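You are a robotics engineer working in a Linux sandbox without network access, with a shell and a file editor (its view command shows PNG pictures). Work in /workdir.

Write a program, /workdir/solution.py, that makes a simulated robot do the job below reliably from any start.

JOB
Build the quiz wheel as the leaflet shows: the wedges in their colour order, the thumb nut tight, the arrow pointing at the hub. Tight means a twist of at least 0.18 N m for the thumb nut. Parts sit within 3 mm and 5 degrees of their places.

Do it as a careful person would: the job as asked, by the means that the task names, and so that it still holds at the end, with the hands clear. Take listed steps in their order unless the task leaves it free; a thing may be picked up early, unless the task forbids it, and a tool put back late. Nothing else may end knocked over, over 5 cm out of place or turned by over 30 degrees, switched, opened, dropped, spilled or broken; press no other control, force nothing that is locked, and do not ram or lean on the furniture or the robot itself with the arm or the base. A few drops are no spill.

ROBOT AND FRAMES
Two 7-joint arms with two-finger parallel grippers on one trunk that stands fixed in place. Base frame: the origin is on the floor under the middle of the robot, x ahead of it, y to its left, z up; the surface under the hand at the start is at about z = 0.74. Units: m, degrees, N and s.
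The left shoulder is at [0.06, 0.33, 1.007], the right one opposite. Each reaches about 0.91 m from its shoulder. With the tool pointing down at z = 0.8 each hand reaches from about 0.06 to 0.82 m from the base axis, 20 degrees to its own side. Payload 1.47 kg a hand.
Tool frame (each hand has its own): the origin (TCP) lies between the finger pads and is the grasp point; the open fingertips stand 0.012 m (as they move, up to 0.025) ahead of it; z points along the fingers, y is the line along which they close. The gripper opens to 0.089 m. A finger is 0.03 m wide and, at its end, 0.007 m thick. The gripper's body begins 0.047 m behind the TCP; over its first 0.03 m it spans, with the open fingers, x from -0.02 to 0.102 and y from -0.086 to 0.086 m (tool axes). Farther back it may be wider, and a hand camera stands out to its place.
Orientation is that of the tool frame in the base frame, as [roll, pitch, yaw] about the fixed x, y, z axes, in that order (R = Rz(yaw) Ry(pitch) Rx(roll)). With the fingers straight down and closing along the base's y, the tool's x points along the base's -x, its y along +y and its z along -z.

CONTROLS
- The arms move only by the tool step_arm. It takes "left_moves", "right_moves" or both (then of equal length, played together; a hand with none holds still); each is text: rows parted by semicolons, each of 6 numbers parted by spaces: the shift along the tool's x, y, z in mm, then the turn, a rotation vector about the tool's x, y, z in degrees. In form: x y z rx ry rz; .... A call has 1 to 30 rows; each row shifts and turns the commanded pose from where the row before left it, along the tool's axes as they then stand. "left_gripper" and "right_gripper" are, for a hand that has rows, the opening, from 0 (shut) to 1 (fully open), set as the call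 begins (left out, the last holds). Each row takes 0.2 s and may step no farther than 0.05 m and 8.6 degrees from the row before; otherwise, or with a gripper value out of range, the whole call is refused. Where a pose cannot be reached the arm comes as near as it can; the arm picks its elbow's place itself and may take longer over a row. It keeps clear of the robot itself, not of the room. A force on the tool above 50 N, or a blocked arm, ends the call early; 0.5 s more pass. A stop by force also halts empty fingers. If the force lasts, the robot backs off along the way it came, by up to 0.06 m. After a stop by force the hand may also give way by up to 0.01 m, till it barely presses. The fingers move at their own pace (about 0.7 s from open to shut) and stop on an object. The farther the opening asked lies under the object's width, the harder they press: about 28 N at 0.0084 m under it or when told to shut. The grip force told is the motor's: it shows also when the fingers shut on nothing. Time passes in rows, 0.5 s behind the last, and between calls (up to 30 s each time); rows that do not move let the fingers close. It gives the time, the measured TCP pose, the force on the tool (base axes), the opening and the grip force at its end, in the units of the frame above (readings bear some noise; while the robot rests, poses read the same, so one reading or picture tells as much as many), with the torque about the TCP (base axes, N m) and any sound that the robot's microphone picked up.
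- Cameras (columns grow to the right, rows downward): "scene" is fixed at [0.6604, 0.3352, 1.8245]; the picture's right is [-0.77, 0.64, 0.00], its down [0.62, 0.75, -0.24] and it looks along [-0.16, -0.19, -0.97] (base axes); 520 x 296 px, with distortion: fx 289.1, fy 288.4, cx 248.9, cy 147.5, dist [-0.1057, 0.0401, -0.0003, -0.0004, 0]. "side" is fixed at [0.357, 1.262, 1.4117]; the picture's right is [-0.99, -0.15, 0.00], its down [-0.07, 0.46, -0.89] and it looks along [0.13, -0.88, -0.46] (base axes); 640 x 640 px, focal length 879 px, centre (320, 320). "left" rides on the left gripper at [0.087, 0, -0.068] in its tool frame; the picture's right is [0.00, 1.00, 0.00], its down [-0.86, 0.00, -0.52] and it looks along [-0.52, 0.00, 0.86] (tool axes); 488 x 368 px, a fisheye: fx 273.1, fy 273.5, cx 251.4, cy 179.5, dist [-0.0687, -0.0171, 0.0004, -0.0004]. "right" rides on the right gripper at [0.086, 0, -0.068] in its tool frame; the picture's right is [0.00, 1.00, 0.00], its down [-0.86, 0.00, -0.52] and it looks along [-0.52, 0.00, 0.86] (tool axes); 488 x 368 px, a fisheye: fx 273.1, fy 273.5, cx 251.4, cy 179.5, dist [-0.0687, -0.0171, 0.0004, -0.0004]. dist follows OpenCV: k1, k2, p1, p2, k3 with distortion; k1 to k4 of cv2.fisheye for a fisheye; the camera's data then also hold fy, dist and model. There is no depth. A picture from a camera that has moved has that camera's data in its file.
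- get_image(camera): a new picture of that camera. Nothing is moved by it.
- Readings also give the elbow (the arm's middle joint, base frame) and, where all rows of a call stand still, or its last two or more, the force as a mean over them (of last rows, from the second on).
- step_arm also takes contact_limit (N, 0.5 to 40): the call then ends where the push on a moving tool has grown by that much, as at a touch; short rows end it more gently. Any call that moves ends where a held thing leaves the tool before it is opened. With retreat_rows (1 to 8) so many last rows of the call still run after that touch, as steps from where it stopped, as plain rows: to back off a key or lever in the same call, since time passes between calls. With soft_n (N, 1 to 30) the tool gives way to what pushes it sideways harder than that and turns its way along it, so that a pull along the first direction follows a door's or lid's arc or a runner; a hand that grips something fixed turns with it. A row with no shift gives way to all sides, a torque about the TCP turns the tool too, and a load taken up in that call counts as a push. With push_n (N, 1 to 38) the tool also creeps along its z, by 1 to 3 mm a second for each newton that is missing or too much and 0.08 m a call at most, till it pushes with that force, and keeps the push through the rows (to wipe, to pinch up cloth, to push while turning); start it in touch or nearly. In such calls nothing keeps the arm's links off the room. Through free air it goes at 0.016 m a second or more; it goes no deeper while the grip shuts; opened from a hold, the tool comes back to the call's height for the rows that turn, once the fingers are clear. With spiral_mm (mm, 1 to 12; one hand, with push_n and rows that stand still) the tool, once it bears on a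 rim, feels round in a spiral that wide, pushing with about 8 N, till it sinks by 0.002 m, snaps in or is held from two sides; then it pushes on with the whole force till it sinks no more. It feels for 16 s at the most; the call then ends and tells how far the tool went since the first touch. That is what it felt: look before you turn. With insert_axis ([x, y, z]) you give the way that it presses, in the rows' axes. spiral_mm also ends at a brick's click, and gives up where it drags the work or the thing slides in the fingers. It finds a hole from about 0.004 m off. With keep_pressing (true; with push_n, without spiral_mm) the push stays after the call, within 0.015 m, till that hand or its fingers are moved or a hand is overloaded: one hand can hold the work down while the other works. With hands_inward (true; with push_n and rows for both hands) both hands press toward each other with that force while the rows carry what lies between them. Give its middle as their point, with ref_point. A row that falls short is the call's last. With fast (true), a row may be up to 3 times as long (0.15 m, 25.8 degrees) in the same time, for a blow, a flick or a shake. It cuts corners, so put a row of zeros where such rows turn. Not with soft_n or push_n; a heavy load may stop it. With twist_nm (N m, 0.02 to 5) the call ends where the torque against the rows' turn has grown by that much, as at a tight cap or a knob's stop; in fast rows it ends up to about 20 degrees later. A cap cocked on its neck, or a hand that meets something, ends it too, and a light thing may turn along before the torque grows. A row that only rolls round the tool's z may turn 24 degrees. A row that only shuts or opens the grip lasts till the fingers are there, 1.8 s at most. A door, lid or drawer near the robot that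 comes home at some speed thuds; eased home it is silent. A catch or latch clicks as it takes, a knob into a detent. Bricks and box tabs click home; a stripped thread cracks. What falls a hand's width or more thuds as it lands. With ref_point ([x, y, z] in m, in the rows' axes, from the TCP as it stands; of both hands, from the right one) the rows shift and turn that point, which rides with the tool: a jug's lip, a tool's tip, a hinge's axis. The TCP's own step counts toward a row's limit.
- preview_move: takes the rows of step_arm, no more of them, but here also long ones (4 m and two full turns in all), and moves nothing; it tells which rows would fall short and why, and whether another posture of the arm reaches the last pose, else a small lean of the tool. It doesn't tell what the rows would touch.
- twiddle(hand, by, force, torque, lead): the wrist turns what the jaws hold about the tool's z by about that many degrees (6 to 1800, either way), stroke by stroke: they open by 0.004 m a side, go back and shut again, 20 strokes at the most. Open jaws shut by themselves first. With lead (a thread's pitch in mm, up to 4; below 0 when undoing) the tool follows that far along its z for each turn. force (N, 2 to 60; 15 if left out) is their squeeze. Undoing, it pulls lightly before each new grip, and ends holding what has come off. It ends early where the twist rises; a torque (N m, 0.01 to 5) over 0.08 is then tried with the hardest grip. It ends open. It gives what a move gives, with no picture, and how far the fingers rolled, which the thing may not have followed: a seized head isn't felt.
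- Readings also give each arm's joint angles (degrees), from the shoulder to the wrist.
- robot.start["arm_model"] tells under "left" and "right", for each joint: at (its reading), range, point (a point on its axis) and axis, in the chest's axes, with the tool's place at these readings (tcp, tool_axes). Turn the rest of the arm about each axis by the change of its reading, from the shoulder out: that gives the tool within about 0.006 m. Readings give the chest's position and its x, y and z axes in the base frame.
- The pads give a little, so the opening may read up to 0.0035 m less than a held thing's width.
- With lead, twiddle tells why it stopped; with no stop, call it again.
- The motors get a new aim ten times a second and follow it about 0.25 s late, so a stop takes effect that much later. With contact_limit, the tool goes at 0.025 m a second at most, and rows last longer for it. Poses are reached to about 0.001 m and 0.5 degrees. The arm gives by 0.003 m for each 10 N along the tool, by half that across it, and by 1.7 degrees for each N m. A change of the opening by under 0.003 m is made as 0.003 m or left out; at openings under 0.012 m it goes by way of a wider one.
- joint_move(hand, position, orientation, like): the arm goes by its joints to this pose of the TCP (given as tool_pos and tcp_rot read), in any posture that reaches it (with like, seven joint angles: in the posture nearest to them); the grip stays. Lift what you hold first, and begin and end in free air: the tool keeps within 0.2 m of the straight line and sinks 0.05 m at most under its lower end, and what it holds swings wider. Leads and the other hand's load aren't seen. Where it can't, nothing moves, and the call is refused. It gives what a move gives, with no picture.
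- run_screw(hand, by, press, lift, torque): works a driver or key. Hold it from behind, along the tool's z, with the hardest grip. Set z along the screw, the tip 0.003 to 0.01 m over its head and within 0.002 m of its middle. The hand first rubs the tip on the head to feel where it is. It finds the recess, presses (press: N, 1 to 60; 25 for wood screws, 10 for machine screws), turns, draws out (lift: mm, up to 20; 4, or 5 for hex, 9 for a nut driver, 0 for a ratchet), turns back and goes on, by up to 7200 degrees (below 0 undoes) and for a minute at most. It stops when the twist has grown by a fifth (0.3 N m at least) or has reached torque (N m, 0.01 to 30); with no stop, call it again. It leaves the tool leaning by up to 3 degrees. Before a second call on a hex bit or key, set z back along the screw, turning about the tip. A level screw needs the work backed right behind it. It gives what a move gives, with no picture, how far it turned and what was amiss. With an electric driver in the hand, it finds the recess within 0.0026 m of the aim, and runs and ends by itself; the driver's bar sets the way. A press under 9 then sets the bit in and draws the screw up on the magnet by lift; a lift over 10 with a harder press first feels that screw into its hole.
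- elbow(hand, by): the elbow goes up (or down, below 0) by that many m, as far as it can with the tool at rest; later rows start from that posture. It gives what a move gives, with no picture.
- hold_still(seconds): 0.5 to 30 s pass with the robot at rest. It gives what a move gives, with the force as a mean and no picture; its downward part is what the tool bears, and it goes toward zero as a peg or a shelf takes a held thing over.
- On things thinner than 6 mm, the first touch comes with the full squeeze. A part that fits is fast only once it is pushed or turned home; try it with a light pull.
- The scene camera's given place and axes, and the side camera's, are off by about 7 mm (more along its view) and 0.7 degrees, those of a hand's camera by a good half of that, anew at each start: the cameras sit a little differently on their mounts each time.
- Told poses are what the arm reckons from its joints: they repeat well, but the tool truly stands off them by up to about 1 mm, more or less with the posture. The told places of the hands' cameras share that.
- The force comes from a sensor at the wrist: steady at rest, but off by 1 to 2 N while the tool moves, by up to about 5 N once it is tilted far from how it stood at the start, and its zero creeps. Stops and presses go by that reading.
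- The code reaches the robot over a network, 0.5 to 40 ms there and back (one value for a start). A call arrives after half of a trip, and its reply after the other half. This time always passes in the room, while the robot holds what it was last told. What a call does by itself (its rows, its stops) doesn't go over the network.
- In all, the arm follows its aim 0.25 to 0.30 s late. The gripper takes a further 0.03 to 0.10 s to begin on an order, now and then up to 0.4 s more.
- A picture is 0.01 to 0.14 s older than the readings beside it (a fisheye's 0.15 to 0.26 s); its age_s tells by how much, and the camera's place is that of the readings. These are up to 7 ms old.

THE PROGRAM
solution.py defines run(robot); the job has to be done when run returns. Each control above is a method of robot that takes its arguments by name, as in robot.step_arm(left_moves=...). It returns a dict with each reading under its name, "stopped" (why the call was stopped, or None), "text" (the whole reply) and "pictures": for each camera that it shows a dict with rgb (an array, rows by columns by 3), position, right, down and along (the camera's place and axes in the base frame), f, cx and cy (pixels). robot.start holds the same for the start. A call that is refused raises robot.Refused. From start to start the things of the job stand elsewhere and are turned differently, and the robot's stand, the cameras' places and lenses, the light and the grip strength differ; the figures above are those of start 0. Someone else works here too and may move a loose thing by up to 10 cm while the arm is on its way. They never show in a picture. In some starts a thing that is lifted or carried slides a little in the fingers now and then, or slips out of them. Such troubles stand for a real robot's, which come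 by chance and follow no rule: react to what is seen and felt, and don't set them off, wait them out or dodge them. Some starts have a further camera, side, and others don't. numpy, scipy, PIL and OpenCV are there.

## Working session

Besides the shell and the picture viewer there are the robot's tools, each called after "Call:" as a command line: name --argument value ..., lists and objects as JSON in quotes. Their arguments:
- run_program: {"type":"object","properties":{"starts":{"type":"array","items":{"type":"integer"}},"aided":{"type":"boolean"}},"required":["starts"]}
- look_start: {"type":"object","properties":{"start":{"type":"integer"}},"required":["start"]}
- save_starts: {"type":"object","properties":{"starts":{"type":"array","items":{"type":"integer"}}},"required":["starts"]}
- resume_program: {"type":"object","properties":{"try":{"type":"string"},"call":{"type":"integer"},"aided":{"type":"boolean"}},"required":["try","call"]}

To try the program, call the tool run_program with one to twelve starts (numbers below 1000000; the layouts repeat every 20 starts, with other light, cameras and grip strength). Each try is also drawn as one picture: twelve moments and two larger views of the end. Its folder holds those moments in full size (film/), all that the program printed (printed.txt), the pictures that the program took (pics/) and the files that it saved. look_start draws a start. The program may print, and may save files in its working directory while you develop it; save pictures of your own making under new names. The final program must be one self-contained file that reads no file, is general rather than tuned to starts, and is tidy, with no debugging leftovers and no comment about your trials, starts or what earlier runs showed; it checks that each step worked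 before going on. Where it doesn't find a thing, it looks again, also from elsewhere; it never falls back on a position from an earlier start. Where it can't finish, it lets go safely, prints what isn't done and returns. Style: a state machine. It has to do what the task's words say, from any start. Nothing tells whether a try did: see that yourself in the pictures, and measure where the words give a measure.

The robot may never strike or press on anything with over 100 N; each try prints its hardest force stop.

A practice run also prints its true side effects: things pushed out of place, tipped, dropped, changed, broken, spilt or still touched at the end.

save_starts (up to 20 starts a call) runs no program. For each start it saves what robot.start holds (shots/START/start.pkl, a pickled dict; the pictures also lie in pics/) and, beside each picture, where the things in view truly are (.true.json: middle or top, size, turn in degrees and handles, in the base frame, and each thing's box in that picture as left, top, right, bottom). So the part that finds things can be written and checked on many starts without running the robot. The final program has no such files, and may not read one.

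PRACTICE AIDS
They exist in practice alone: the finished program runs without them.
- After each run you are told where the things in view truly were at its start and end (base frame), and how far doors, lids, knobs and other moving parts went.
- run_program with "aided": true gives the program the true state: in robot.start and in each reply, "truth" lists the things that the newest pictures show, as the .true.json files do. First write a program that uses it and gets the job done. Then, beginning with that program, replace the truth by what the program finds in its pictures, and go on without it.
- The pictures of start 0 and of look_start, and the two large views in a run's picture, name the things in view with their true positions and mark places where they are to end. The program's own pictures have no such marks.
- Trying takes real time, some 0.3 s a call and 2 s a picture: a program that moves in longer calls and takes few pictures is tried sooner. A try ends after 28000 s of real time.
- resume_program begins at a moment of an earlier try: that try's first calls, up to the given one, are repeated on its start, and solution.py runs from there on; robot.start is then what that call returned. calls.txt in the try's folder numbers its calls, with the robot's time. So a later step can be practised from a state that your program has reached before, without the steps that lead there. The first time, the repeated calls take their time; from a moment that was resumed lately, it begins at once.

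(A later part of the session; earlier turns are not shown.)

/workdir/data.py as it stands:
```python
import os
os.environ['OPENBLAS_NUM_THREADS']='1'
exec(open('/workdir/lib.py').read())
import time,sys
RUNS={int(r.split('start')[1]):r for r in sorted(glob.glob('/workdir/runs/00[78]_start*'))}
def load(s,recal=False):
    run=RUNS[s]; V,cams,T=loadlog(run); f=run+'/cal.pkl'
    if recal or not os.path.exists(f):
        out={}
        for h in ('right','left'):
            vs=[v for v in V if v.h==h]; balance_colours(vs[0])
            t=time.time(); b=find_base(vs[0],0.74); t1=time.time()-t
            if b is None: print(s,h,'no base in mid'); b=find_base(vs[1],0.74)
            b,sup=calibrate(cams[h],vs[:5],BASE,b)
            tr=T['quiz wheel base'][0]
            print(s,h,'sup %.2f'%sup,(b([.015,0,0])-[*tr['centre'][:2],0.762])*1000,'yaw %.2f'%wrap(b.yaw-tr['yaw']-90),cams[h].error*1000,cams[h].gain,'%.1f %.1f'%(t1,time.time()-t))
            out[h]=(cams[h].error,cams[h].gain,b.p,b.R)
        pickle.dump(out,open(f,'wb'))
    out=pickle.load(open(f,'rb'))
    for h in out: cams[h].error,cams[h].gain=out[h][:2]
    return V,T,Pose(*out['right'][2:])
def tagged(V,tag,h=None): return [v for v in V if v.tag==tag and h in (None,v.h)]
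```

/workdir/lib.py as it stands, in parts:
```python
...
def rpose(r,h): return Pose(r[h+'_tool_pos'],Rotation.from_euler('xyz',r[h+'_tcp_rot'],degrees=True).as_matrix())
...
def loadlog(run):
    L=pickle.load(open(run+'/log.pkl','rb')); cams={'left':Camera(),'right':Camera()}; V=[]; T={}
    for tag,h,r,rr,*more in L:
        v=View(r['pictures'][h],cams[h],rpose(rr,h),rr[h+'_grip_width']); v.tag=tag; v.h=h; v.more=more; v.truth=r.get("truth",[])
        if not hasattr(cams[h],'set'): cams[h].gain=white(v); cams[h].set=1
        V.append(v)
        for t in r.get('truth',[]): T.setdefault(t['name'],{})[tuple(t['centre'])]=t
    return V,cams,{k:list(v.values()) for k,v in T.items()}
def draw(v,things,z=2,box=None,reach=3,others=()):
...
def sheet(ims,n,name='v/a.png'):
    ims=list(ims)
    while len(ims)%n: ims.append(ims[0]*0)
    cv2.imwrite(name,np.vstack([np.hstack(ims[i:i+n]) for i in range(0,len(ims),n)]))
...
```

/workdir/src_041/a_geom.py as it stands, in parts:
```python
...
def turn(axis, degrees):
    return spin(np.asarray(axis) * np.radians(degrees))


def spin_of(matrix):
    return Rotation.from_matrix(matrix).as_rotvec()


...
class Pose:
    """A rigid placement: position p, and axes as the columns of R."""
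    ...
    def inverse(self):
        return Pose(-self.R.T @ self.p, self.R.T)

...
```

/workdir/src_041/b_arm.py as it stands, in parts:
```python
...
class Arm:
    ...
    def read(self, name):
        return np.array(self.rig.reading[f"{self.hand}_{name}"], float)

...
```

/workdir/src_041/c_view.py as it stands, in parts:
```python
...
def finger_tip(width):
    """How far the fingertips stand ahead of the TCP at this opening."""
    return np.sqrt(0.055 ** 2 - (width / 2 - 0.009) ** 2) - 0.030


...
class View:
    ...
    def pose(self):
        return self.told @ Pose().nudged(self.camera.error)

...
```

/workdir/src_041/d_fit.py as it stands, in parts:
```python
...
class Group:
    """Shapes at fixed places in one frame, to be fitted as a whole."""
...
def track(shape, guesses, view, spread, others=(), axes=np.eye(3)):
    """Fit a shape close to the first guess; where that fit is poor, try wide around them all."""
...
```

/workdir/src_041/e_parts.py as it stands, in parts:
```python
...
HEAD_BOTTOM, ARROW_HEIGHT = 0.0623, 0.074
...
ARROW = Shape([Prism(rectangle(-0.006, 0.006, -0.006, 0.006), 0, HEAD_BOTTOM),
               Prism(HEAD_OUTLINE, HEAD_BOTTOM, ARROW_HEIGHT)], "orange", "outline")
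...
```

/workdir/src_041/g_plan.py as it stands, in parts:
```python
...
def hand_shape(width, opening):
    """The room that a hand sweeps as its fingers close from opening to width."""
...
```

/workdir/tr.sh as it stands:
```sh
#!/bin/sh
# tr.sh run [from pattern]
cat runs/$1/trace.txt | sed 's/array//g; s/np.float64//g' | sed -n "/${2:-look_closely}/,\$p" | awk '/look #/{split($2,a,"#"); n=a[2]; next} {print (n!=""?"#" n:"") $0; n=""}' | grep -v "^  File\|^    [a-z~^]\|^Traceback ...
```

```bash
cd /workdir; python3 sm.py 042 | cut -c1-420; ./tr.sh 042_start316 "STATE ARROW" 170 | grep -v "follow_\|look #" | head -60
```

```text
042_start300 ov5 lc1 SUR6.1 SUR3.6 COL0.1 DIS0.1 DIS1.3 pull:Y TIG8.4 r1090 r900 r85 T-0.14 TIG1.3 slid@ARR[-3.1, -0.9, 1.9][2.8, -1.9, 0.1] chk sup 0.83 n205 [-1.2 -0.4 -0.1] [ 0.8 -1. 0. ]
042_start301 ov5 lc0 SUR9.1 SUR-0.3 COL0.3 DIS0.2 !WED:the blue wedge is not where it was DIS1.2 pull:Y TIG8.3 r1060 r900 r109 T-0.33 TIG1.5 chk sup 0.76 n209 [-1.3 2.6 1.2] [ 2.1 -0.4 -0.3]
042_start302 ov3 lc0 SUR0.5 SUR-4.9 COL0.4 DIS0.2 slid@WED[-3.1, -0.5, 3.9][-0.6, -1.1, -1.8] DIS1.2 pull:Y TIG8.4 r1060 r900 r107 T-0.14 TIG1.2 !ARR:the arrow had to be moved before it can be gri chk sup 0.79 n211 [ 0.3 -1.8 1.2] [-0.9 -1.8 -0.2]
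042_start305 ov4 lc0 SUR-1.3 !SUR:the views of the base do not agree SUR1.2 SUR-4.4 COL-0.0 DIS0.1 WED-1.7 DIS0.9 pull:Y TIG8.4 r1100 r900 r39 T-0.23 TIG1.3 slid@ARR[-3.7, 0.5, 2.3][-0.3, -1.7, 0.6] chk sup 0.81 n197 [-0.3 3.3 -0. ] [ 2.2 -1.6 -0.1]
042_start306 ov4 lc0 SUR-2.7 SUR0.0 COL-0.5 DIS-0.2 !WED:the red wedge slipped out of the fingers !DIS:the disc slipped out of the fingers DIS0.7 pull:Y TIG7.8 r1090 r900 r62 T-0.14 TIG0.7 chk sup 0.77 n184 [ 0.7 -1.1 0.3] [-0.5 -2.1 0. ]
042_start308 ov3 lc0 SUR-1.1 SUR-1.6 COL-0.0 DIS0.1 WED-2.2 slid@WED[-2.0, -0.2, 3.3][-0.3, 5.5, 1.9] !DIS:the disc slipped out of the fingers DIS0.9 pull:Y TIG8.2 r1090 r900 r62 T-0.12 TIG1.0 chk sup 0.81 n196 [-0.7 -0.5 0. ] [ 0.5 -0.7 0.5]
042_start310 ov6 lc1 SUR4.9 SUR-7.2 COL0.2 DIS0.3 WED-2.3 spiral@DIS DIS1.3 pull:Y TIG8.1 r1090 r880 r85 T-0.22 TIG1.0 !ARR:the fingers missed the arrow chk sup 0.75 n190 [ 0.9 -3. 0.5] [-1.7 -2.2 0.2]
042_start312 ov3 lc0 SUR5.4 SUR-3.3 COL-0.0 slid@DIS[-0.8, 0.5, -1.9][-1.9, -0.3, 7.0] DIS-0.0 slid@WED[-0.8, 0.6, 3.5][-0.9, -0.1, -1.5] DIS1.1 pull:Y TIG8.3 r1050 r900 r108 T-0.26 TIG1.0 lo@arrow0.42 !ARR:the arrow has shifted in the fingers lo@arrow0.49 !ARR:the arrow has shifted in the fingers lo@arrow0.51 chk sup 0.81 n182 [ 1. -0.2 0.2] [ 0.2 -2.4 0.1]
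042_start315 ov4 lc0 SUR3.5 SUR-2.8 COL-0.3 DIS-0.3 DIS1.0 pull:Y TIG8.1 r1090 r890 r85 T-0.24 TIG1.4 chk sup 0.81 n205 [-0.6 2.3 0.4] [ 1.7 -0.9 -0.2]
042_start316 ov3 lc0 SUR-0.9 SUR-1.7 COL0.2 DIS0.3 !WED:the red wedge does not go into the dish WED-1.8 DIS1.3 pull:Y TIG8.1 r1050 r900 r108 T-0.14 TIG1.3 !ARR:something is in the fingers' way at the arrow !ARR:something is in the right hand's way !ARR:the fingers missed the arrow !ARR:something is in the fingers' way at the arrow spiral@ARR chk sup 0.80 n207 [-1. 1. 0.9] [ 1. -0.8 -0. ]
042_start317 ov4 lc0 SUR-1.8 SUR2.8 spiral@COL COL0.1 DIS-0.0 DIS1.1 pull:Y TIG8.5 r1090 r900 r62 T-0.22 TIG1.4 slid@ARR[-1.4, 3.7, 2.1][-3.4, -1.1, 4.1] chk sup 0.82 n181 [-0. -2.6 1. ] [-2.6 1.6 -0.4]
042_start319 ov6 lc1 SUR1.7 SUR-3.1 COL-0.1 DIS-0.1 DIS0.8 pull:Y TIG8.0 r1050 r900 r107 T-0.28 TIG1.0 chk sup 0.72 n204 [-0.8 -1.6 0.8] [-1.2 -1. -0.1]
STATE ARROW call 538 t 1065.2
#90  look_closely call 548 cpu 2.4 ('arrow', '[ 283.6 -365.7  747.5] yaw 112.1 tilt 71.2')
  plan_grip call 548 cpu 8.1 ('passing', 'cost 4.5 lean 19 roll 36 open 19')
#91   fit take arrow sup 0.84 n135 moved [ 0.4 -0.1 -0.2] [-0.3  0.2  0.4]
   call 553 step_arm right {'contact_limit': 4} ->  [ 287.5 -365.1  806.4] F [0.3, 1.5, 0.8] T [-0.23, 0.08, -0.07] w 0.0191 t 1094.2
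   SHORT call 553 right 13 from [ 286.7 -365.6  809.4] yaw 29.0 tilt 161.3 goal [ 294.5 -359.6  777.1] yaw 29.4 tilt 161.5 at [ 287.5 -365.1  806.4] yaw 29.0 tilt 161.4 j
  take SETBACK something is in the fingers' way at the arrow
SETBACK ARROW something is in the fingers' way at the arrow
   call 557 joint_move right {} ->  [ 350.4 -439.7  999.7] F [0.2, 1.1, 0.8] T [-0.17, 0.03, -0.01] w 0.0191 t 1101.2
STATE ARROW call 560 t 1105.0
#94  look_closely call 567 cpu 2.3 ('arrow', '[ 283.8 -365.8  747.4] yaw 111.7 tilt 70.3')
  plan_grip call 567 cpu 7.7 ('passing', 'cost 4.1 lean 20 roll 35 open 26')
   SHORT call 569 right 11 from [ 291.1 -362.2  863.1] yaw 28.5 tilt 160.3 goal [ 291.2 -362.1  813.4] yaw 28.5 tilt 160.3 at [ 291.2 -362.6  867.9] yaw 28.5 tilt 160.3 j
  take SETBACK something is in the right hand's way
SETBACK ARROW something is in the right hand's way
STATE ARROW call 575 t 1134.4
#97  look_closely call 582 cpu 2.2 ('arrow', '[ 284.  -366.6  747.2] yaw 112.1 tilt 71.0')
  plan_grip call 582 cpu 6.4 ('passing', 'cost 5.0 lean 46 roll -121 open 19')
#98   fit take arrow sup 0.94 n87 moved [ 0.2 -0.1 -0.4] [-0.5  0.9  0.8]
   call 587 step_arm right {'contact_limit': 4} ->  [ 314.9 -366.5  769.4] F [0.4, 1.2, 0.5] T [-0.16, 0.01, 0.14] w 0.0189 t 1165.8
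  take SETBACK the fingers missed the arrow
SETBACK ARROW the fingers missed the arrow
STATE ARROW call 595 t 1179.7
#101  look_closely call 602 cpu 2.1 ('arrow', '[ 275.7 -375.3  747.6] yaw 116.9 tilt 70.7')
  plan_grip call 602 cpu 6.0 ('passing', 'cost 2.8 lean 19 roll 43 open 26')
#102   fit take arrow sup 0.83 n135 moved [ 0.1  1.2 -0.2] [-0.1  0.3  0.2]
   call 607 step_arm right {'contact_limit': 4} ->  [ 278.4 -373.7  805.5] F [0.6, 1.4, 1.0] T [-0.22, 0.13, -0.05] w 0.0256 t 1204.6
   SHORT call 607 right 12 from [ 277.  -373.4  805.6] yaw 34.1 tilt 160.8 goal [ 286.1 -366.6  775. ] yaw 34.3 tilt 161.0 at [ 278.4 -373.7  805.5] yaw 33.9 tilt 161.0 j
  take SETBACK something is in the fingers' way at the arrow
SETBACK ARROW something is in the fingers' way at the arrow
   call 611 joint_move right {} ->  [ 349.6 -440.1  999.4] F [0.2, 1.3, 1.2] T [-0.19, 0.03, -0.02] w 0.0256 t 1211.8
STATE ARROW call 614 t 1215.6
#105  look_closely call 621 cpu 2.2 ('arrow', '[ 275.7 -374.9  747.2] yaw 117.0 tilt 70.8')
  plan_grip call 621 cpu 5.9 ('passing', 'cost 2.3 lean 4 roll -135 open 26')
#106   fit take arrow sup 0.92 n81 moved [-0.1 -0.2 -0.1] [-0.7  0.5  0.1]
   call 626 step_arm right {'contact_limit': 4} ->  [ 278.3 -372.7  768. ] F [0.5, 1.0, 0.9] T [-0.15, 0.08, -0.03] w 0.0256 t 1244.6
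  take call 627 cpu 0.1 ('arrow', 0.0124, ([1.2, 0. , 1.1]))
#107   fit measure_held arrow sup 0.98 n113 moved [-0.   1.   0.4] [-0.7  0.  -1. ]
  measure_held call 632 cpu 0.1 (([ 0.2, -0.1,  1.4]), ([0.4, 0.8, 0.8]), 0.012)
#108   fit take arrow sup 0.96 n115 moved [-0.8  1.   0.5] [ 0.6  0.4 -0.7]
   call 636 step_arm left {'contact_limit': 4} ->  [421.8 -97.3 920.5] F [-0.6, 1.2, 0.1] T [-0.14, -0.09, 0.06] w 0.0424 t 1261.7
  take call 637 cpu 0.1 ('arrow', 0.0279, ([-0.8,  0. , -0.3]))
  let_go arrow [  83.5 -223.6   95.5] yaw -168.7 tilt 39.1 F [1.2 1.5 0.9] call 637
#109   fit measure_held arrow sup 0.84 n128 moved [-0.6 -0.  -0.5] [ 0.1 -0.5  0.2]
  measure_held call 644 cpu 0.2 (([-0.7, -0.1,  0.2]), ([ 0.1,  0.5, -0.2]), 0.0279)
   call 646 step_arm left {'contact_limit': 5} -> row 5 (left): touch [490.6  72.  842.9] F [-0.6, 0.6, 1.1] T [-0.09, -0.13, 0.02] w 0.0279 t 1279.3
   call 647 step_arm left {'push_n': 8} ->  [490.9  71.7 842.9] F [-1.7, 1.4, 8.0] T [-0.04, -0.02, 0.03] w 0.0279 t 1280.4
   call 648 step_arm left {'push_n': 10, 'spiral_mm': 5} -> row 4 (left): it sank and bears again, or is held from two sides [489.8  71.3 825.8] F [-0.8, 0.6, 1.2] T [-0.
      text: the left tool went since the first touch: [-0.0014, -0.0005, -0.017]
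   call 649 step_arm left {'contact_limit': 5} ->  [490.1  71.3 825.7] F [-1.7, 1.4, 4.9] T [-0.03, -0.03, 0.01] w 0.0279 t 1286.0
   call 650 step_arm left {'push_n': 15} ->  [490.7  70.9 825.5] F [-4.2, 3.2, 14.4] T [0.02, 0.13, 0.02] w 0.0279 t 1287.6
  let_go arrow [123.4  -0.3 -17.8] yaw -179.9 tilt 0.7 F [-4.2  3.2 14.4] call 650
   SHORT call 652 left 1 from [494.1  70.6 845.2] yaw -4.3 tilt 170.2 goal [494.1  70.6 845.2] yaw -4.3 tilt 170.2 at [493.2  71.3 837.5] yaw -4.3 tilt 170.3 joints [20.0
STATE CHECK call 653 t 1291.7
#112   fit check arrow sup 0.80 n207 moved [-1.   1.   0.9] [ 1.  -0.8 -0. ]
```

```bash
cd /workdir && grep -h "SHORT" runs/042_start316/trace.txt | sed 's/.*joints/joints/' | cut -c1-420; echo; grep -H "SHORT" runs/0[34]*/trace.txt | grep -v "right 1 from\|left 1 from" | sed 's/ from.*goal/ goal/; s/runs.//; s/.trace.txt//' | cut -c1-330 | head -40
```

```text
joints [40.0, 15.5, 14.4, 116.4, -5.0, 48.6, 3.5] F [0.1, 0.9, 0.4] 
joints [42.4, 15.4, 12.0, 116.3, -4.5, 48.5, 3.4] F [-0.1, 0.6, 0.4] 
joints [33.3, 16.1, 21.5, 116.4, -7.8, 48.6, 5.5] F [-0.2, 1.3, 0.6] 
joints [20.7, -105.3, -92.1, 181.0, -89.9, 86.8, -7.0] F [0.3, 1.5, 0.8] right hand out of reach, approached as far as the arm can: row 3 (row 3: the arm would meet the robot's body; short by 0.003 m and 0.0 degrees)
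joints [-27.4, -62.0, 11.2, 180.9, 32.4, 52.2, -67.9] F [0.3, 1.7, 0.7] right hand out of reach, approached as far as the arm can: row 1 (row 1: the arm would meet the robot's body; short by 0.005 m and 0.0 degrees)
joints [14.4, -112.4, -95.8, 181.0, -90.1, 94.1, -16.9] F [0.6, 1.4, 1.0] right hand out of reach, approached as far as the arm can: row 2 (row 2: the arm would meet the robot's body; short by 0.004 m and 0.0 degrees)
joints [20.0, 22.2, 10.2, 109.1, 0.2, 57.8, 25.4] F [-0.6, 0.4, 0.6] 

035_start180:   SHORT call 93 right 2 goal [550.8  41.8 865.2] yaw 37.3 tilt 179.8 at [550.1  41.9 859.6] yaw 37.2 tilt 179.9 joints [31.5, 34.1, 7.2, 87.8, -4.6, 58.3, 2.7] F [-0.3, 0.4, -0.2] 
035_start180:   SHORT call 124 right 2 goal [550.6  42.3 865.1] yaw 37.3 tilt 179.7 at [550.   42.  859.5] yaw 37.3 tilt 179.9 joints [32.6, 34.0, 5.9, 87.9, -3.9, 58.1, 2.2] F [-0.1, 0.3, -0.1] 
035_start182:   SHORT call 91 right 2 goal [513.2 -85.2 864.7] yaw 28.3 tilt 179.8 at [513.  -85.9 859.7] yaw 28.3 tilt 179.9 joints [28.8, 15.7, -0.5, 115.7, 0.1, 48.5, 0.0] F [-0.4, 0.1, -0.1] 
035_start182:   SHORT call 123 right 2 goal [513.1 -85.1 864.8] yaw 28.4 tilt 179.7 at [512.6 -85.3 859.6] yaw 28.4 tilt 179.9 joints [32.4, 15.8, -4.2, 115.5, 1.4, 48.7, -1.0] F [-0.1, 0.1, 0.0] 
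035_start183:   SHORT call 133 right 2 goal [571.6 -75.3 864.8] yaw 26.5 tilt 179.7 at [571.2 -75.5 859.9] yaw 26.5 tilt 179.9 joints [59.9, 31.5, -39.6, 100.4, 23.5, 56.5, -15.2] F [0.1, 0.0, 0.5] 
035_start183:   SHORT call 166 right 2 goal [571.5 -75.6 864.8] yaw 26.4 tilt 179.9 at [571.1 -75.3 859.8] yaw 26.5 tilt 179.8 joints [62.7, 33.1, -43.4, 99.9, 26.6, 57.7, -17.2] F [-0.1, 0.2, 0.6] 
035_start184:   SHORT call 95 right 2 goal [556.4  -5.5 865.4] yaw 33.0 tilt 179.7 at [555.9  -6.1 859.8] yaw 33.1 tilt 179.8 joints [31.6, 29.4, 1.8, 95.1, -0.9, 55.3, 0.6] F [0.5, 0.5, 0.5] 
035_start184:   SHORT call 126 right 2 goal [556.5  -6.3 865.3] yaw 32.9 tilt 179.8 at [556.4  -5.9 860.2] yaw 33.0 tilt 179.8 joints [30.8, 29.5, 2.8, 95.0, -1.6, 55.4, 1.2] F [0.3, 0.4, 0.4] 
035_start185:   SHORT call 106 right 2 goal [461.8 -11.7 865. ] yaw 38.6 tilt 179.8 at [461.  -13.  860.1] yaw 38.6 tilt 179.8 joints [24.2, 15.6, 15.0, 116.5, -5.5, 48.4, 3.7] F [-0.3, -0.4, 0.5] 
035_start185:   SHORT call 139 right 2 goal [461.9 -11.7 864.9] yaw 38.4 tilt 179.9 at [461.3 -12.5 860.3] yaw 38.4 tilt 179.9 joints [25.7, 15.6, 13.4, 116.3, -4.9, 48.5, 3.4] F [0.0, 0.2, 0.2] 
035_start187:   SHORT call 93 right 2 goal [524.3   5.2 864.7] yaw 36.0 tilt 179.8 at [523.6   4.1 859.6] yaw 36.0 tilt 179.8 joints [13.7, 28.0, 25.8, 100.6, -14.7, 54.7, 9.5] F [-0.3, 0.2, 0.1] 
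035_start187:   SHORT call 126 right 2 goal [524.    4.8 864.6] yaw 35.9 tilt 179.9 at [523.    4.6 859.7] yaw 35.9 tilt 179.8 joints [14.7, 27.7, 24.7, 100.8, -14.1, 54.4, 9.2] F [0.0, 0.2, 0.2] 
035_start188:   SHORT call 98 right 2 goal [572.7  66.7 864.8] yaw 37.8 tilt 179.8 at [573.3  65.8 859.4] yaw 37.8 tilt 179.7 joints [28.8, 41.5, 12.8, 76.4, -9.6, 62.9, 5.0] F [-0.3, 0.1, -0.1] 
035_start190:   SHORT call 93 right 2 goal [420.5  31.1 864.3] yaw 45.0 tilt 179.7 at [420.4  30.3 858.9] yaw 45.0 tilt 179.8 joints [35.7, 15.1, 9.8, 117.0, -3.5, 48.0, 2.5] F [0.2, -0.4, -0.4] 
035_start190:   SHORT call 126 right 2 goal [419.9  30.8 864.2] yaw 45.0 tilt 179.9 at [420.1  30.6 859. ] yaw 45.0 tilt 179.8 joints [40.7, 14.9, 4.6, 117.0, -1.6, 47.9, 1.3] F [-0.1, -0.5, -0.1] 
035_start191:   SHORT call 93 right 2 goal [557.2  -1.6 864.4] yaw 33.3 tilt 179.9 at [556.7  -2.9 859.6] yaw 33.3 tilt 180.0 joints [10.7, 33.1, 28.0, 93.7, -17.7, 57.7, 11.1] F [-0.2, 0.3, -0.1] 
035_start193:   SHORT call 93 right 2 goal [399.3  50.  864.9] yaw 48.3 tilt 179.9 at [399.   49.  859.6] yaw 48.3 tilt 179.8 joints [48.6, 14.7, -0.4, 117.2, 0.1, 48.0, -0.1] F [0.1, 0.1, 0.0] 
035_start193:   SHORT call 126 right 2 goal [400.4  49.3 864.9] yaw 48.3 tilt 179.9 at [400.1  49.  860.5] yaw 48.3 tilt 179.8 joints [53.4, 14.8, -5.7, 116.9, 2.1, 48.3, -1.8] F [0.4, 0.2, -0.1] 
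035_start195:   SHORT call 92 right 2 goal [545.9   1.  864.7] yaw 34.4 tilt 179.9 at [545.2   1.2 860.2] yaw 34.3 tilt 179.9 joints [9.9, 31.9, 29.6, 95.9, -17.9, 56.9, 11.3] F [0.2, 0.2, 0.3] 
035_start195:   SHORT call 125 right 2 goal [545.9   1.7 864.7] yaw 34.4 tilt 179.9 at [545.6   1.3 859.7] yaw 34.4 tilt 180.0 joints [11.1, 31.7, 28.1, 95.7, -17.2, 56.9, 10.8] F [0.5, 0.2, 0.3] 
037_start206:   SHORT call 93 right 2 goal [488.5  -1.4 864.5] yaw 37.4 tilt 179.9 at [488.2  -2.5 860.1] yaw 37.4 tilt 179.9 joints [9.1, 22.9, 31.2, 109.2, -14.7, 51.8, 10.0] F [0.2, 0.0, -0.1] 
037_start206:   SHORT call 126 right 2 goal [488.9  -2.3 864.5] yaw 37.5 tilt 180.0 at [488.3  -2.3 859.4] yaw 37.5 tilt 179.9 joints [10.9, 22.6, 29.3, 109.2, -14.0, 51.5, 9.5] F [0.3, 0.0, 0.3] 
042_start300:   SHORT call 91 right 2 goal [548.4  43.9 865. ] yaw 37.3 tilt 179.8 at [548.8  42.9 859.8] yaw 37.3 tilt 179.9 joints [28.5, 34.3, 11.4, 88.0, -7.6, 58.3, 4.6] F [-0.4, 0.0, 0.1] 
042_start300:   SHORT call 124 right 2 goal [548.6  43.  864.9] yaw 37.2 tilt 179.9 at [548.6  42.8 858.8] yaw 37.2 tilt 179.9 joints [28.7, 34.2, 11.0, 88.2, -7.2, 58.2, 4.4] F [-0.3, 0.5, 0.0] 
042_start301:   SHORT call 103 right 2 goal [443.  106.3 864.9] yaw 48.7 tilt 179.7 at [442.4 105.3 860.1] yaw 48.6 tilt 179.8 joints [28.1, 29.1, 24.4, 98.6, -14.3, 55.1, 9.3] F [0.0, -0.1, 0.2] 
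042_start301:   SHORT call 136 right 2 goal [442.6 106.2 864.9] yaw 48.7 tilt 180.0 at [442.5 106.  860.2] yaw 48.7 tilt 179.9 joints [30.4, 28.8, 21.6, 98.3, -12.4, 55.2, 8.0] F [-0.2, -0.2, -0.1] 
042_start302:   SHORT call 94 right 2 goal [515.6 -84.6 864.7] yaw 28.2 tilt 179.9 at [514.7 -84.9 858.3] yaw 28.2 tilt 179.8 joints [28.3, 16.4, 0.0, 114.9, 0.1, 48.9, 0.0] F [0.2, -0.6, -0.5] 
042_start305:   SHORT call 117 right 2 goal [386.8   9.7 864.8] yaw 46.0 tilt 179.9 at [385.8   9.3 859.6] yaw 46.0 tilt 179.9 joints [22.1, 9.3, 24.5, 125.6, -5.3, 46.2, 4.1] F [-0.4, 0.3, -0.3] 
042_start305:   SHORT call 156 right 2 goal [387.    9.5 864.8] yaw 46.3 tilt 179.9 at [385.9   8.8 860.3] yaw 46.2 tilt 179.7 joints [32.7, 8.3, 13.8, 126.0, -3.0, 45.7, 2.1] F [-0.3, -0.1, -0.5] 
042_start306:   SHORT call 91 right 2 goal [488.1  -1.  864.4] yaw 37.5 tilt 179.7 at [487.6  -1.1 859.5] yaw 37.5 tilt 179.8 joints [34.8, 20.1, 3.1, 109.4, -1.6, 50.5, 1.2] F [0.2, 0.4, 0.1] 
042_start306:   SHORT call 122 right 2 goal [487.4  -0.9 864.4] yaw 37.5 tilt 179.7 at [487.4  -1.4 859.4] yaw 37.5 tilt 179.7 joints [34.3, 19.9, 3.4, 109.8, -1.3, 50.1, 0.9] F [0.1, 0.0, 0.0] 
042_start308:   SHORT call 95 right 2 goal [573.   66.2 864.6] yaw 37.9 tilt 179.6 at [573.1  66.2 859.4] yaw 37.9 tilt 179.8 joints [28.9, 41.6, 12.8, 76.3, -9.6, 63.0, 5.0] F [-0.1, 0.2, 0.0] 
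042_start308:   SHORT call 128 right 2 goal [572.8  65.9 864.6] yaw 37.8 tilt 179.9 at [572.5  65.8 858.6] yaw 37.8 tilt 180.0 joints [29.5, 41.6, 11.8, 76.2, -8.7, 63.1, 4.6] F [0.1, 0.2, 0.0] 
042_start310:   SHORT call 93 right 2 goal [420.9  31.7 865.1] yaw 45.1 tilt 179.9 at [420.1  31.2 860.3] yaw 45.1 tilt 179.8 joints [32.1, 15.3, 13.7, 116.8, -4.8, 48.3, 3.4] F [0.2, -0.1, 0.0] 
042_start310:   SHORT call 124 right 2 goal [420.4  31.7 865.1] yaw 45.0 tilt 179.9 at [420.5  31.8 860.6] yaw 44.9 tilt 179.9 joints [37.2, 15.2, 8.4, 116.5, -3.1, 48.3, 2.4] F [0.3, 0.2, 0.0] 
042_start312:   SHORT call 89 right 2 goal [361.8 -60.9 864.6] yaw 41.7 tilt 179.7 at [360.8 -62.2 860. ] yaw 41.6 tilt 179.9 joints [21.5, -3.6, 20.2, 140.0, 1.6, 43.4, -1.1] F [0.2, -0.3, 0.3] 
042_start315:   SHORT call 103 right 2 goal [547.1   1.4 864.7] yaw 34.0 tilt 179.6 at [548.    1.1 859.4] yaw 34.0 tilt 179.9 joints [9.7, 32.5, 29.8, 95.2, -18.7, 57.2, 11.9] F [0.0, 0.0, -0.5] 
042_start315:   SHORT call 137 right 2 goal [547.1   1.6 864.6] yaw 34.1 tilt 179.8 at [546.8   2.  859.4] yaw 34.1 tilt 179.9 joints [10.7, 32.1, 28.7, 95.5, -17.9, 56.9, 11.5] F [0.1, -0.2, -0.3] 
042_start316:   SHORT call 92 right 2 goal [363.9  81.8 865.3] yaw 53.6 tilt 179.9 at [363.5  81.3 861.1] yaw 53.6 tilt 179.9 joints [40.0, 15.5, 14.4, 116.4, -5.0, 48.6, 3.5] F [0.1, 0.9, 0.4] 
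042_start316:   SHORT call 125 right 2 goal [363.8  81.5 865.4] yaw 53.5 tilt 179.8 at [363.7  82.  861.1] yaw 53.5 tilt 179.7 joints [42.4, 15.4, 12.0, 116.3, -4.5, 48.5, 3.4] F [-0.1, 0.6, 0.4] 
```

```bash
cd /workdir && ./tr.sh 042_start310 "STATE ARROW" 170 | grep -v "follow_\|look #" | head -16;  ./tr.sh 042_start312 "STATE ARROW" 170 | grep -v "follow_\|look #" | head -22
```

```text
STATE ARROW call 564 t 1084.3
#100  look_closely call 572 cpu 2.4 ('arrow', '[ 229.1 -270.3  747.3] yaw -124.0 tilt 70.8')
  plan_grip call 572 cpu 14.1 ('passing', 'cost 3.5 lean 11 roll 122 open 19')
#101   fit take arrow sup 0.96 n70 moved [ 0.5 -0.  -0. ] [ 0.   0.  -0.9]
   call 577 step_arm right {'contact_limit': 4} -> row 13 (right): touch [ 235.7 -276.8  767.8] F [0.1, 0.2, 0.6] T [-0.04, 0.01, 0.02] w 0.0182 t 1122.8
  take SETBACK the fingers missed the arrow
SETBACK ARROW the fingers missed the arrow
STATE ARROW call 585 t 1137.8
#104  look_closely call 592 cpu 2.2 ('arrow', '[ 229.  -270.8  747.2] yaw -123.8 tilt 70.8')
  plan_grip call 592 cpu 13.8 ('passing', 'cost 4.0 lean 11 roll 123 open 26')
#105   fit take arrow sup 0.93 n74 moved [ 0.1  0.1 -0.1] [ 0.4  0.3 -0.4]
   call 597 step_arm right {'contact_limit': 4} ->  [ 235.2 -277.5  770.8] F [0.3, 0.1, 0.6] T [-0.04, 0.02, 0.02] w 0.0255 t 1175.6
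  take call 598 cpu 0.1 ('arrow', 0.0122, ([-0.1,  0. ,  0.7]))
#106   fit measure_held arrow sup 0.93 n112 moved [-1.2  0.5  0.9] [ 0.4 -0.7  1.1]
  measure_held call 605 cpu 0.0 (([-1.3,  0.9,  0.6]), ([-0.1, -0.2, -1.4]), 0.0122)
#107   fit take arrow sup 0.92 n113 moved [-0.4  0.5 -0.2] [-0.6  0.9 -0.4]
STATE ARROW call 524 t 1027.0
#90  look_closely call 534 cpu 2.2 ('arrow', '[ 284.  -482.   763.6] yaw 74.1 tilt 97.1')
  plan_grip call 534 cpu 15.8 ('passing', 'cost 3.1 lean 7 roll 24 open 26')
#91   fit take arrow sup 0.94 n106 moved [-0.2  0.1  0. ] [0.6 0.4 0.6]
   call 540 step_arm right {'contact_limit': 4} ->  [ 252.3 -475.   782. ] F [0.5, 0.3, 0.2] T [-0.06, 0.09, -0.04] w 0.0256 t 1065.3
  take call 541 cpu 0.1 ('arrow', 0.0132, ([ 0.1,  0. , -0.1]))
#92   fit measure_held arrow sup 0.42 n114 moved [-1.3  0.2  0.6] [ 0.6  1.2 -0.4]
  measure_held call 547 cpu 0.7 (([ 0.1,  0. , -0.1]), ([0., 0., 0.]), 0.0132)
SETBACK ARROW the arrow has shifted in the fingers
STATE ARROW call 553 t 1095.2
#94   fit measure_held arrow sup 0.49 n114 moved [-1.5  0.3  1. ] [ 0.3  1.  -0.3]
  measure_held call 559 cpu 0.7 (([ 0.1,  0. , -0.1]), ([0., 0., 0.]), 0.0132)
SETBACK ARROW the arrow has shifted in the fingers
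STATE ARROW call 565 t 1126.6
#96   fit measure_held arrow sup 0.51 n113 moved [-1.7  0.2  0.5] [ 0.6  0.9 -0.3]
  measure_held call 571 cpu 0.7 (([-0.7,  2. ,  0.7]), ([-0. , -0.8,  0.7]), 0.0128)
#97   fit take arrow sup 0.86 n108 moved [ 0.7  0.6 -0.2] [-0.9  1.2  8.7]
   call 575 step_arm left {'contact_limit': 4} ->  [ 417.1 -101.2  920.9] F [0.3, 0.2, 1.1] T [0.03, 0.07, -0.03] w 0.0416 t 1152.8
  take call 576 cpu 0.1 ('arrow', 0.028, ([0.2, 0. , 0.8]))
  let_go arrow [ 61.1 -77.4  84.1] yaw 9.9 tilt 24.0 F [ 1.3 -1.2 -1.4] call 576
#98   fit measure_held arrow sup 0.89 n116 moved [-2.  -0.3 -1.9] [-0.4 -0.8 -0.1]
  measure_held call 583 cpu 0.2 (([-0.9,  0.7,  2.8]), ([-0.5,  0.8,  0.1]), 0.028)
```

```bash
cd /workdir && cat > t70.py <<'E'
exec(open('data.py').read())
ims=[]
for run,idx in (('042_start316',(98,99)),('042_start310',(101,105)),('042_start312',(91,92,96,97))):
    V,cams,T=loadlog('runs/'+run); F=pickle.load(open(f'runs/{run}/fits.pkl','rb'))
    for i in idx:
        if run.endswith('316') and i==99: i=106
        v=V[i]; v.camera.error,v.camera.gain=v.more
        th=[(ARROW,Pose(f[5],f[6])) for f in F if i in f[2] and f[1]=='arrow' and f[0]!='held']
        ims.append(draw(v,th[-1:],z=2,box=170))
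sheet(ims,4)
E
python3 t70.py
```

```text
(no output)
```

View /workdir/v/a.png

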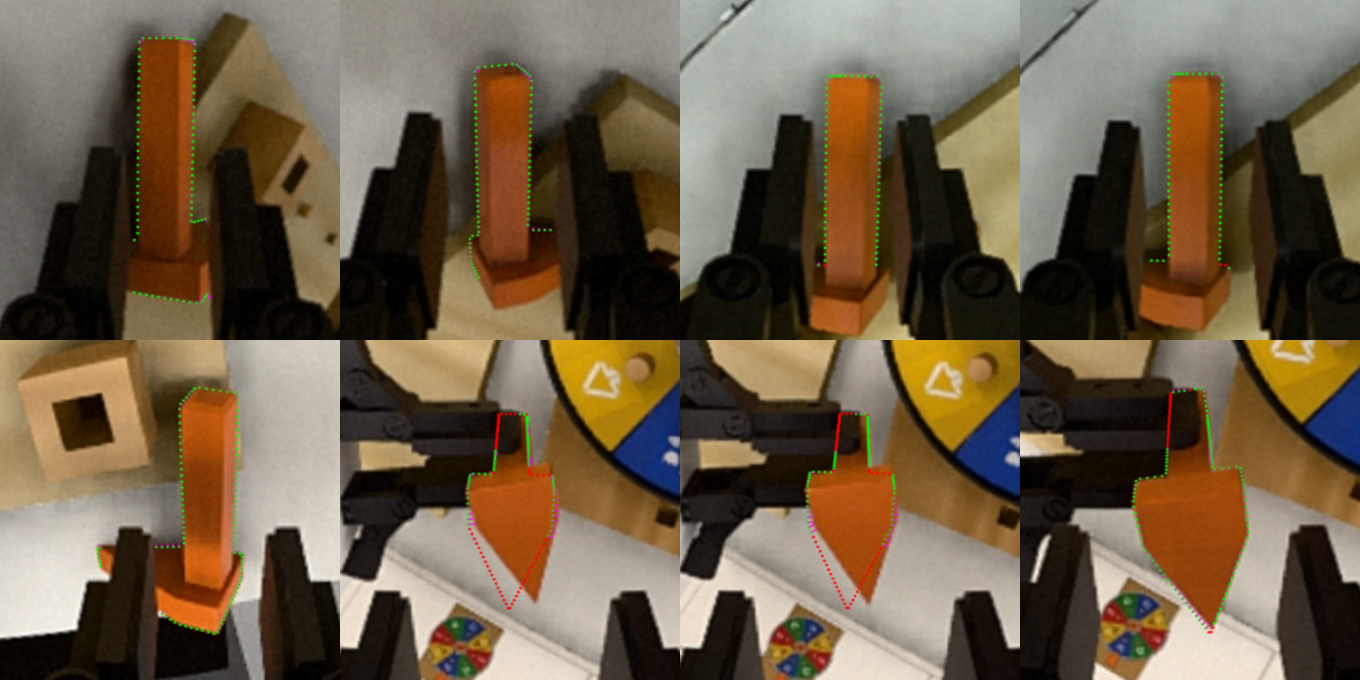

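```bash
cd /workdir && cat > t71.py <<'E'
exec(open('data.py').read())
np.set_printoptions(precision=1,suppress=True,linewidth=200)
for run in sorted(glob.glob('runs/042*')+glob.glob('runs/035*')):
    V,cams,T=loadlog(run); F=pickle.load(open(run+'/fits.pkl','rb')); L=pickle.load(open(run+'/log.pkl','rb'))
    for f in F:
        if f[0]=='measure_held' and f[1]=='arrow':
            v=V[f[2][0]]; rr=L[f[2][0]][3]
            if v.h!='left' or rr['left_grip_width']<0.033: continue
            v.camera.error,v.camera.gain=v.more; v.maps={}
            tool=rpose(rr,'right'); pads=tool@Pose((finger_tip(.012)-.008)*Z); place=pads.inverse()@Pose(f[3],f[4])
            guesses=[pads@Pose(R=turn(Y,a)) for a in sorted(range(-60,61,12),key=abs)]
            out=[]
            for tw in (0.4,4):
                fit=track(Group([(ARROW,place)]),guesses,v,[.002,.002,.002,tw,2,3],[(hand_shape(.012,.012),tool)],tool.R)
                d=place.inverse()@pads.inverse()@fit.pose@place
                out+=[round(fit.support,2),np.degrees(spin_of(d.R)),d(HEAD_BOTTOM*Z)*1000-HEAD_BOTTOM*Z*1000]
            print(run[5:],rr['right_grip_width'],*out)
E
python3 t71.py
```

```text
035_start180 0.0127 0.91 [ 0.1 -3.5 -5.1] [-0.1  0.8 -0.2] 0.95 [-0.3 -3.2 -6.4] [-0.2  0.9  0. ]
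035_start182 0.0119 0.91 [ 0.2 -2.  -0.2] [ 0.4 -1.6  3.3] 0.9 [ 0.1 -1.9 -0.3] [ 0.5 -1.6  3.1]
035_start185 0.012 0.84 [ 0.2  0.2 -0.4] [-1.8  0.3  0.9] 0.87 [ 0.1 -2.1 -0.7] [-1.6  0.4  0.5]
035_start188 0.012 0.88 [-0.4 -1.   0.3] [-1.1 -0.3  1.2] 0.88 [-0.3 -0.8  0.4] [-1.1 -0.3  1.3]
035_start190 0.012 0.94 [-1.3  0.   0. ] [-0.3  1.6  0.8] 0.94 [-1.3  0.2  0. ] [-0.2  1.6  0.7]
035_start192 0.0133 0.45 [0.9 0.2 0. ] [-0.7 -1.6  1.9] 0.84 [ 1.  -1.2 14.5] [-2.  -0.6  0.8]
035_start192 0.0133 0.46 [1.7 0.5 0. ] [-0.2 -1.3  1.6] 0.83 [ 0.8 -0.8 13. ] [-1.9 -0.1  1.1]
035_start192 0.0133 0.49 [ 1.  -0.2  0. ] [-0.5 -0.7  2.3] 0.83 [-0.5 -1.3 11.9] [-1.5  0.1  0.8]
035_start192 0.0121 0.86 [ 1.7 -0.3 -0.2] [-1.1 -2.3  0.6] 0.91 [ 1.4 -1.9 -0.6] [-1.  -2.2  0.5]
035_start193 0.012 0.97 [-18.5   1.   -1. ] [ 1.2 14.5 -4.4] 0.98 [-18.5   0.9  -1.2] [ 1.2 14.5 -4.5]
035_start193 0.012 0.74 [ 0.8 -0.3 -0.1] [-1.  -1.1  1.5] 0.73 [ 0.8 -0.5  0.1] [-1.1 -1.1  1.5]
035_start195 0.0121 0.99 [-64.7  -0.1  -0.2] [  0.9  49.6 -26.3] 0.99 [-64.4  -0.2  -0.1] [  0.9  49.5 -26.1]
035_start195 0.0121 0.93 [ 1.8 -2.8  1.8] [-0.7 -1.   2.4] 0.93 [ 2.3 -1.3  2.1] [-0.7 -1.   2.5]
042_start300 0.0124 0.96 [-0.6 -1.9 -2.7] [-0.4 -0.1  1.1] 0.95 [-1.  -1.6 -3.2] [-0.2 -0.1  0.7]
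042_start301 0.0124 0.89 [-0.5 -1.3  3.5] [-0.7 -0.   0.1] 0.9 [-0.4 -1.1  4.7] [-1.3 -0.2  0.5]
042_start302 0.012 0.87 [ 0.3 -0.8 -0.5] [1.1 0.3 2. ] 0.87 [ 0.1 -0.8 -0.9] [1.1 0.3 1.9]
042_start305 0.012 0.83 [ 0.4  1.  -0.7] [-1.3 -0.9 -0. ] 0.89 [ 0.1 -1.2 -1.3] [-1.5 -0.8 -0.1]
042_start306 0.0119 0.9 [-2.2 -1.   0.2] [-1.4  5.4  0.5] 0.9 [-2.2 -0.9  0.4] [-1.4  5.4  0.5]
042_start308 0.012 0.88 [-0.7  0.  -0.2] [-2.5  0.6  0.1] 0.89 [-0.8 -0.9 -0.6] [-2.4  0.6 -0. ]
042_start310 0.0122 0.93 [ 0.2 -1.1  0.8] [-2.1  0.3  1.1] 0.93 [ 0.3 -0.7  0.8] [-2.1  0.3  1.1]
042_start312 0.0132 0.42 [0.9 1.1 0. ] [-0.6 -0.3  0.8] 0.86 [ 0.7 -0.4 12.2] [-2.2  0.6  0.1]
042_start312 0.0132 0.49 [0.6 0.9 0.1] [-0.9 -0.2  1.2] 0.9 [-0.4 -0.2 10.6] [-2.2  0.6  0.1]
042_start312 0.0128 0.51 [0.8 0.7 0. ] [-1.1 -0.1  0.8] 0.91 [-0.1 -0.2  9.3] [-2.2  0.6  0. ]
042_start315 0.0125 0.96 [-0.3 -1.2  2.4] [-2.2  0.9  1.2] 0.96 [-0.2 -1.1  2.9] [-1.9  0.8  0.7]
042_start316 0.012 0.98 [ 0.8 -0.6 -0.6] [-0.8 -1.4  0.9] 0.97 [ 0.6  0.3 -1.3] [-0.9 -1.3  1. ]
042_start317 0.0125 0.86 [1.1 4.1 3.4] [0.8 0.3 1.3] 0.96 [-0.4  0.8  5.5] [ 0.8 -0.1  0.5]
042_start319 0.0121 0.9 [-0.5  0.6  0. ] [ 0.1 -0.2  0.7] 0.9 [-0.5  0.6  0. ] [ 0.1 -0.2  0.7]
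```

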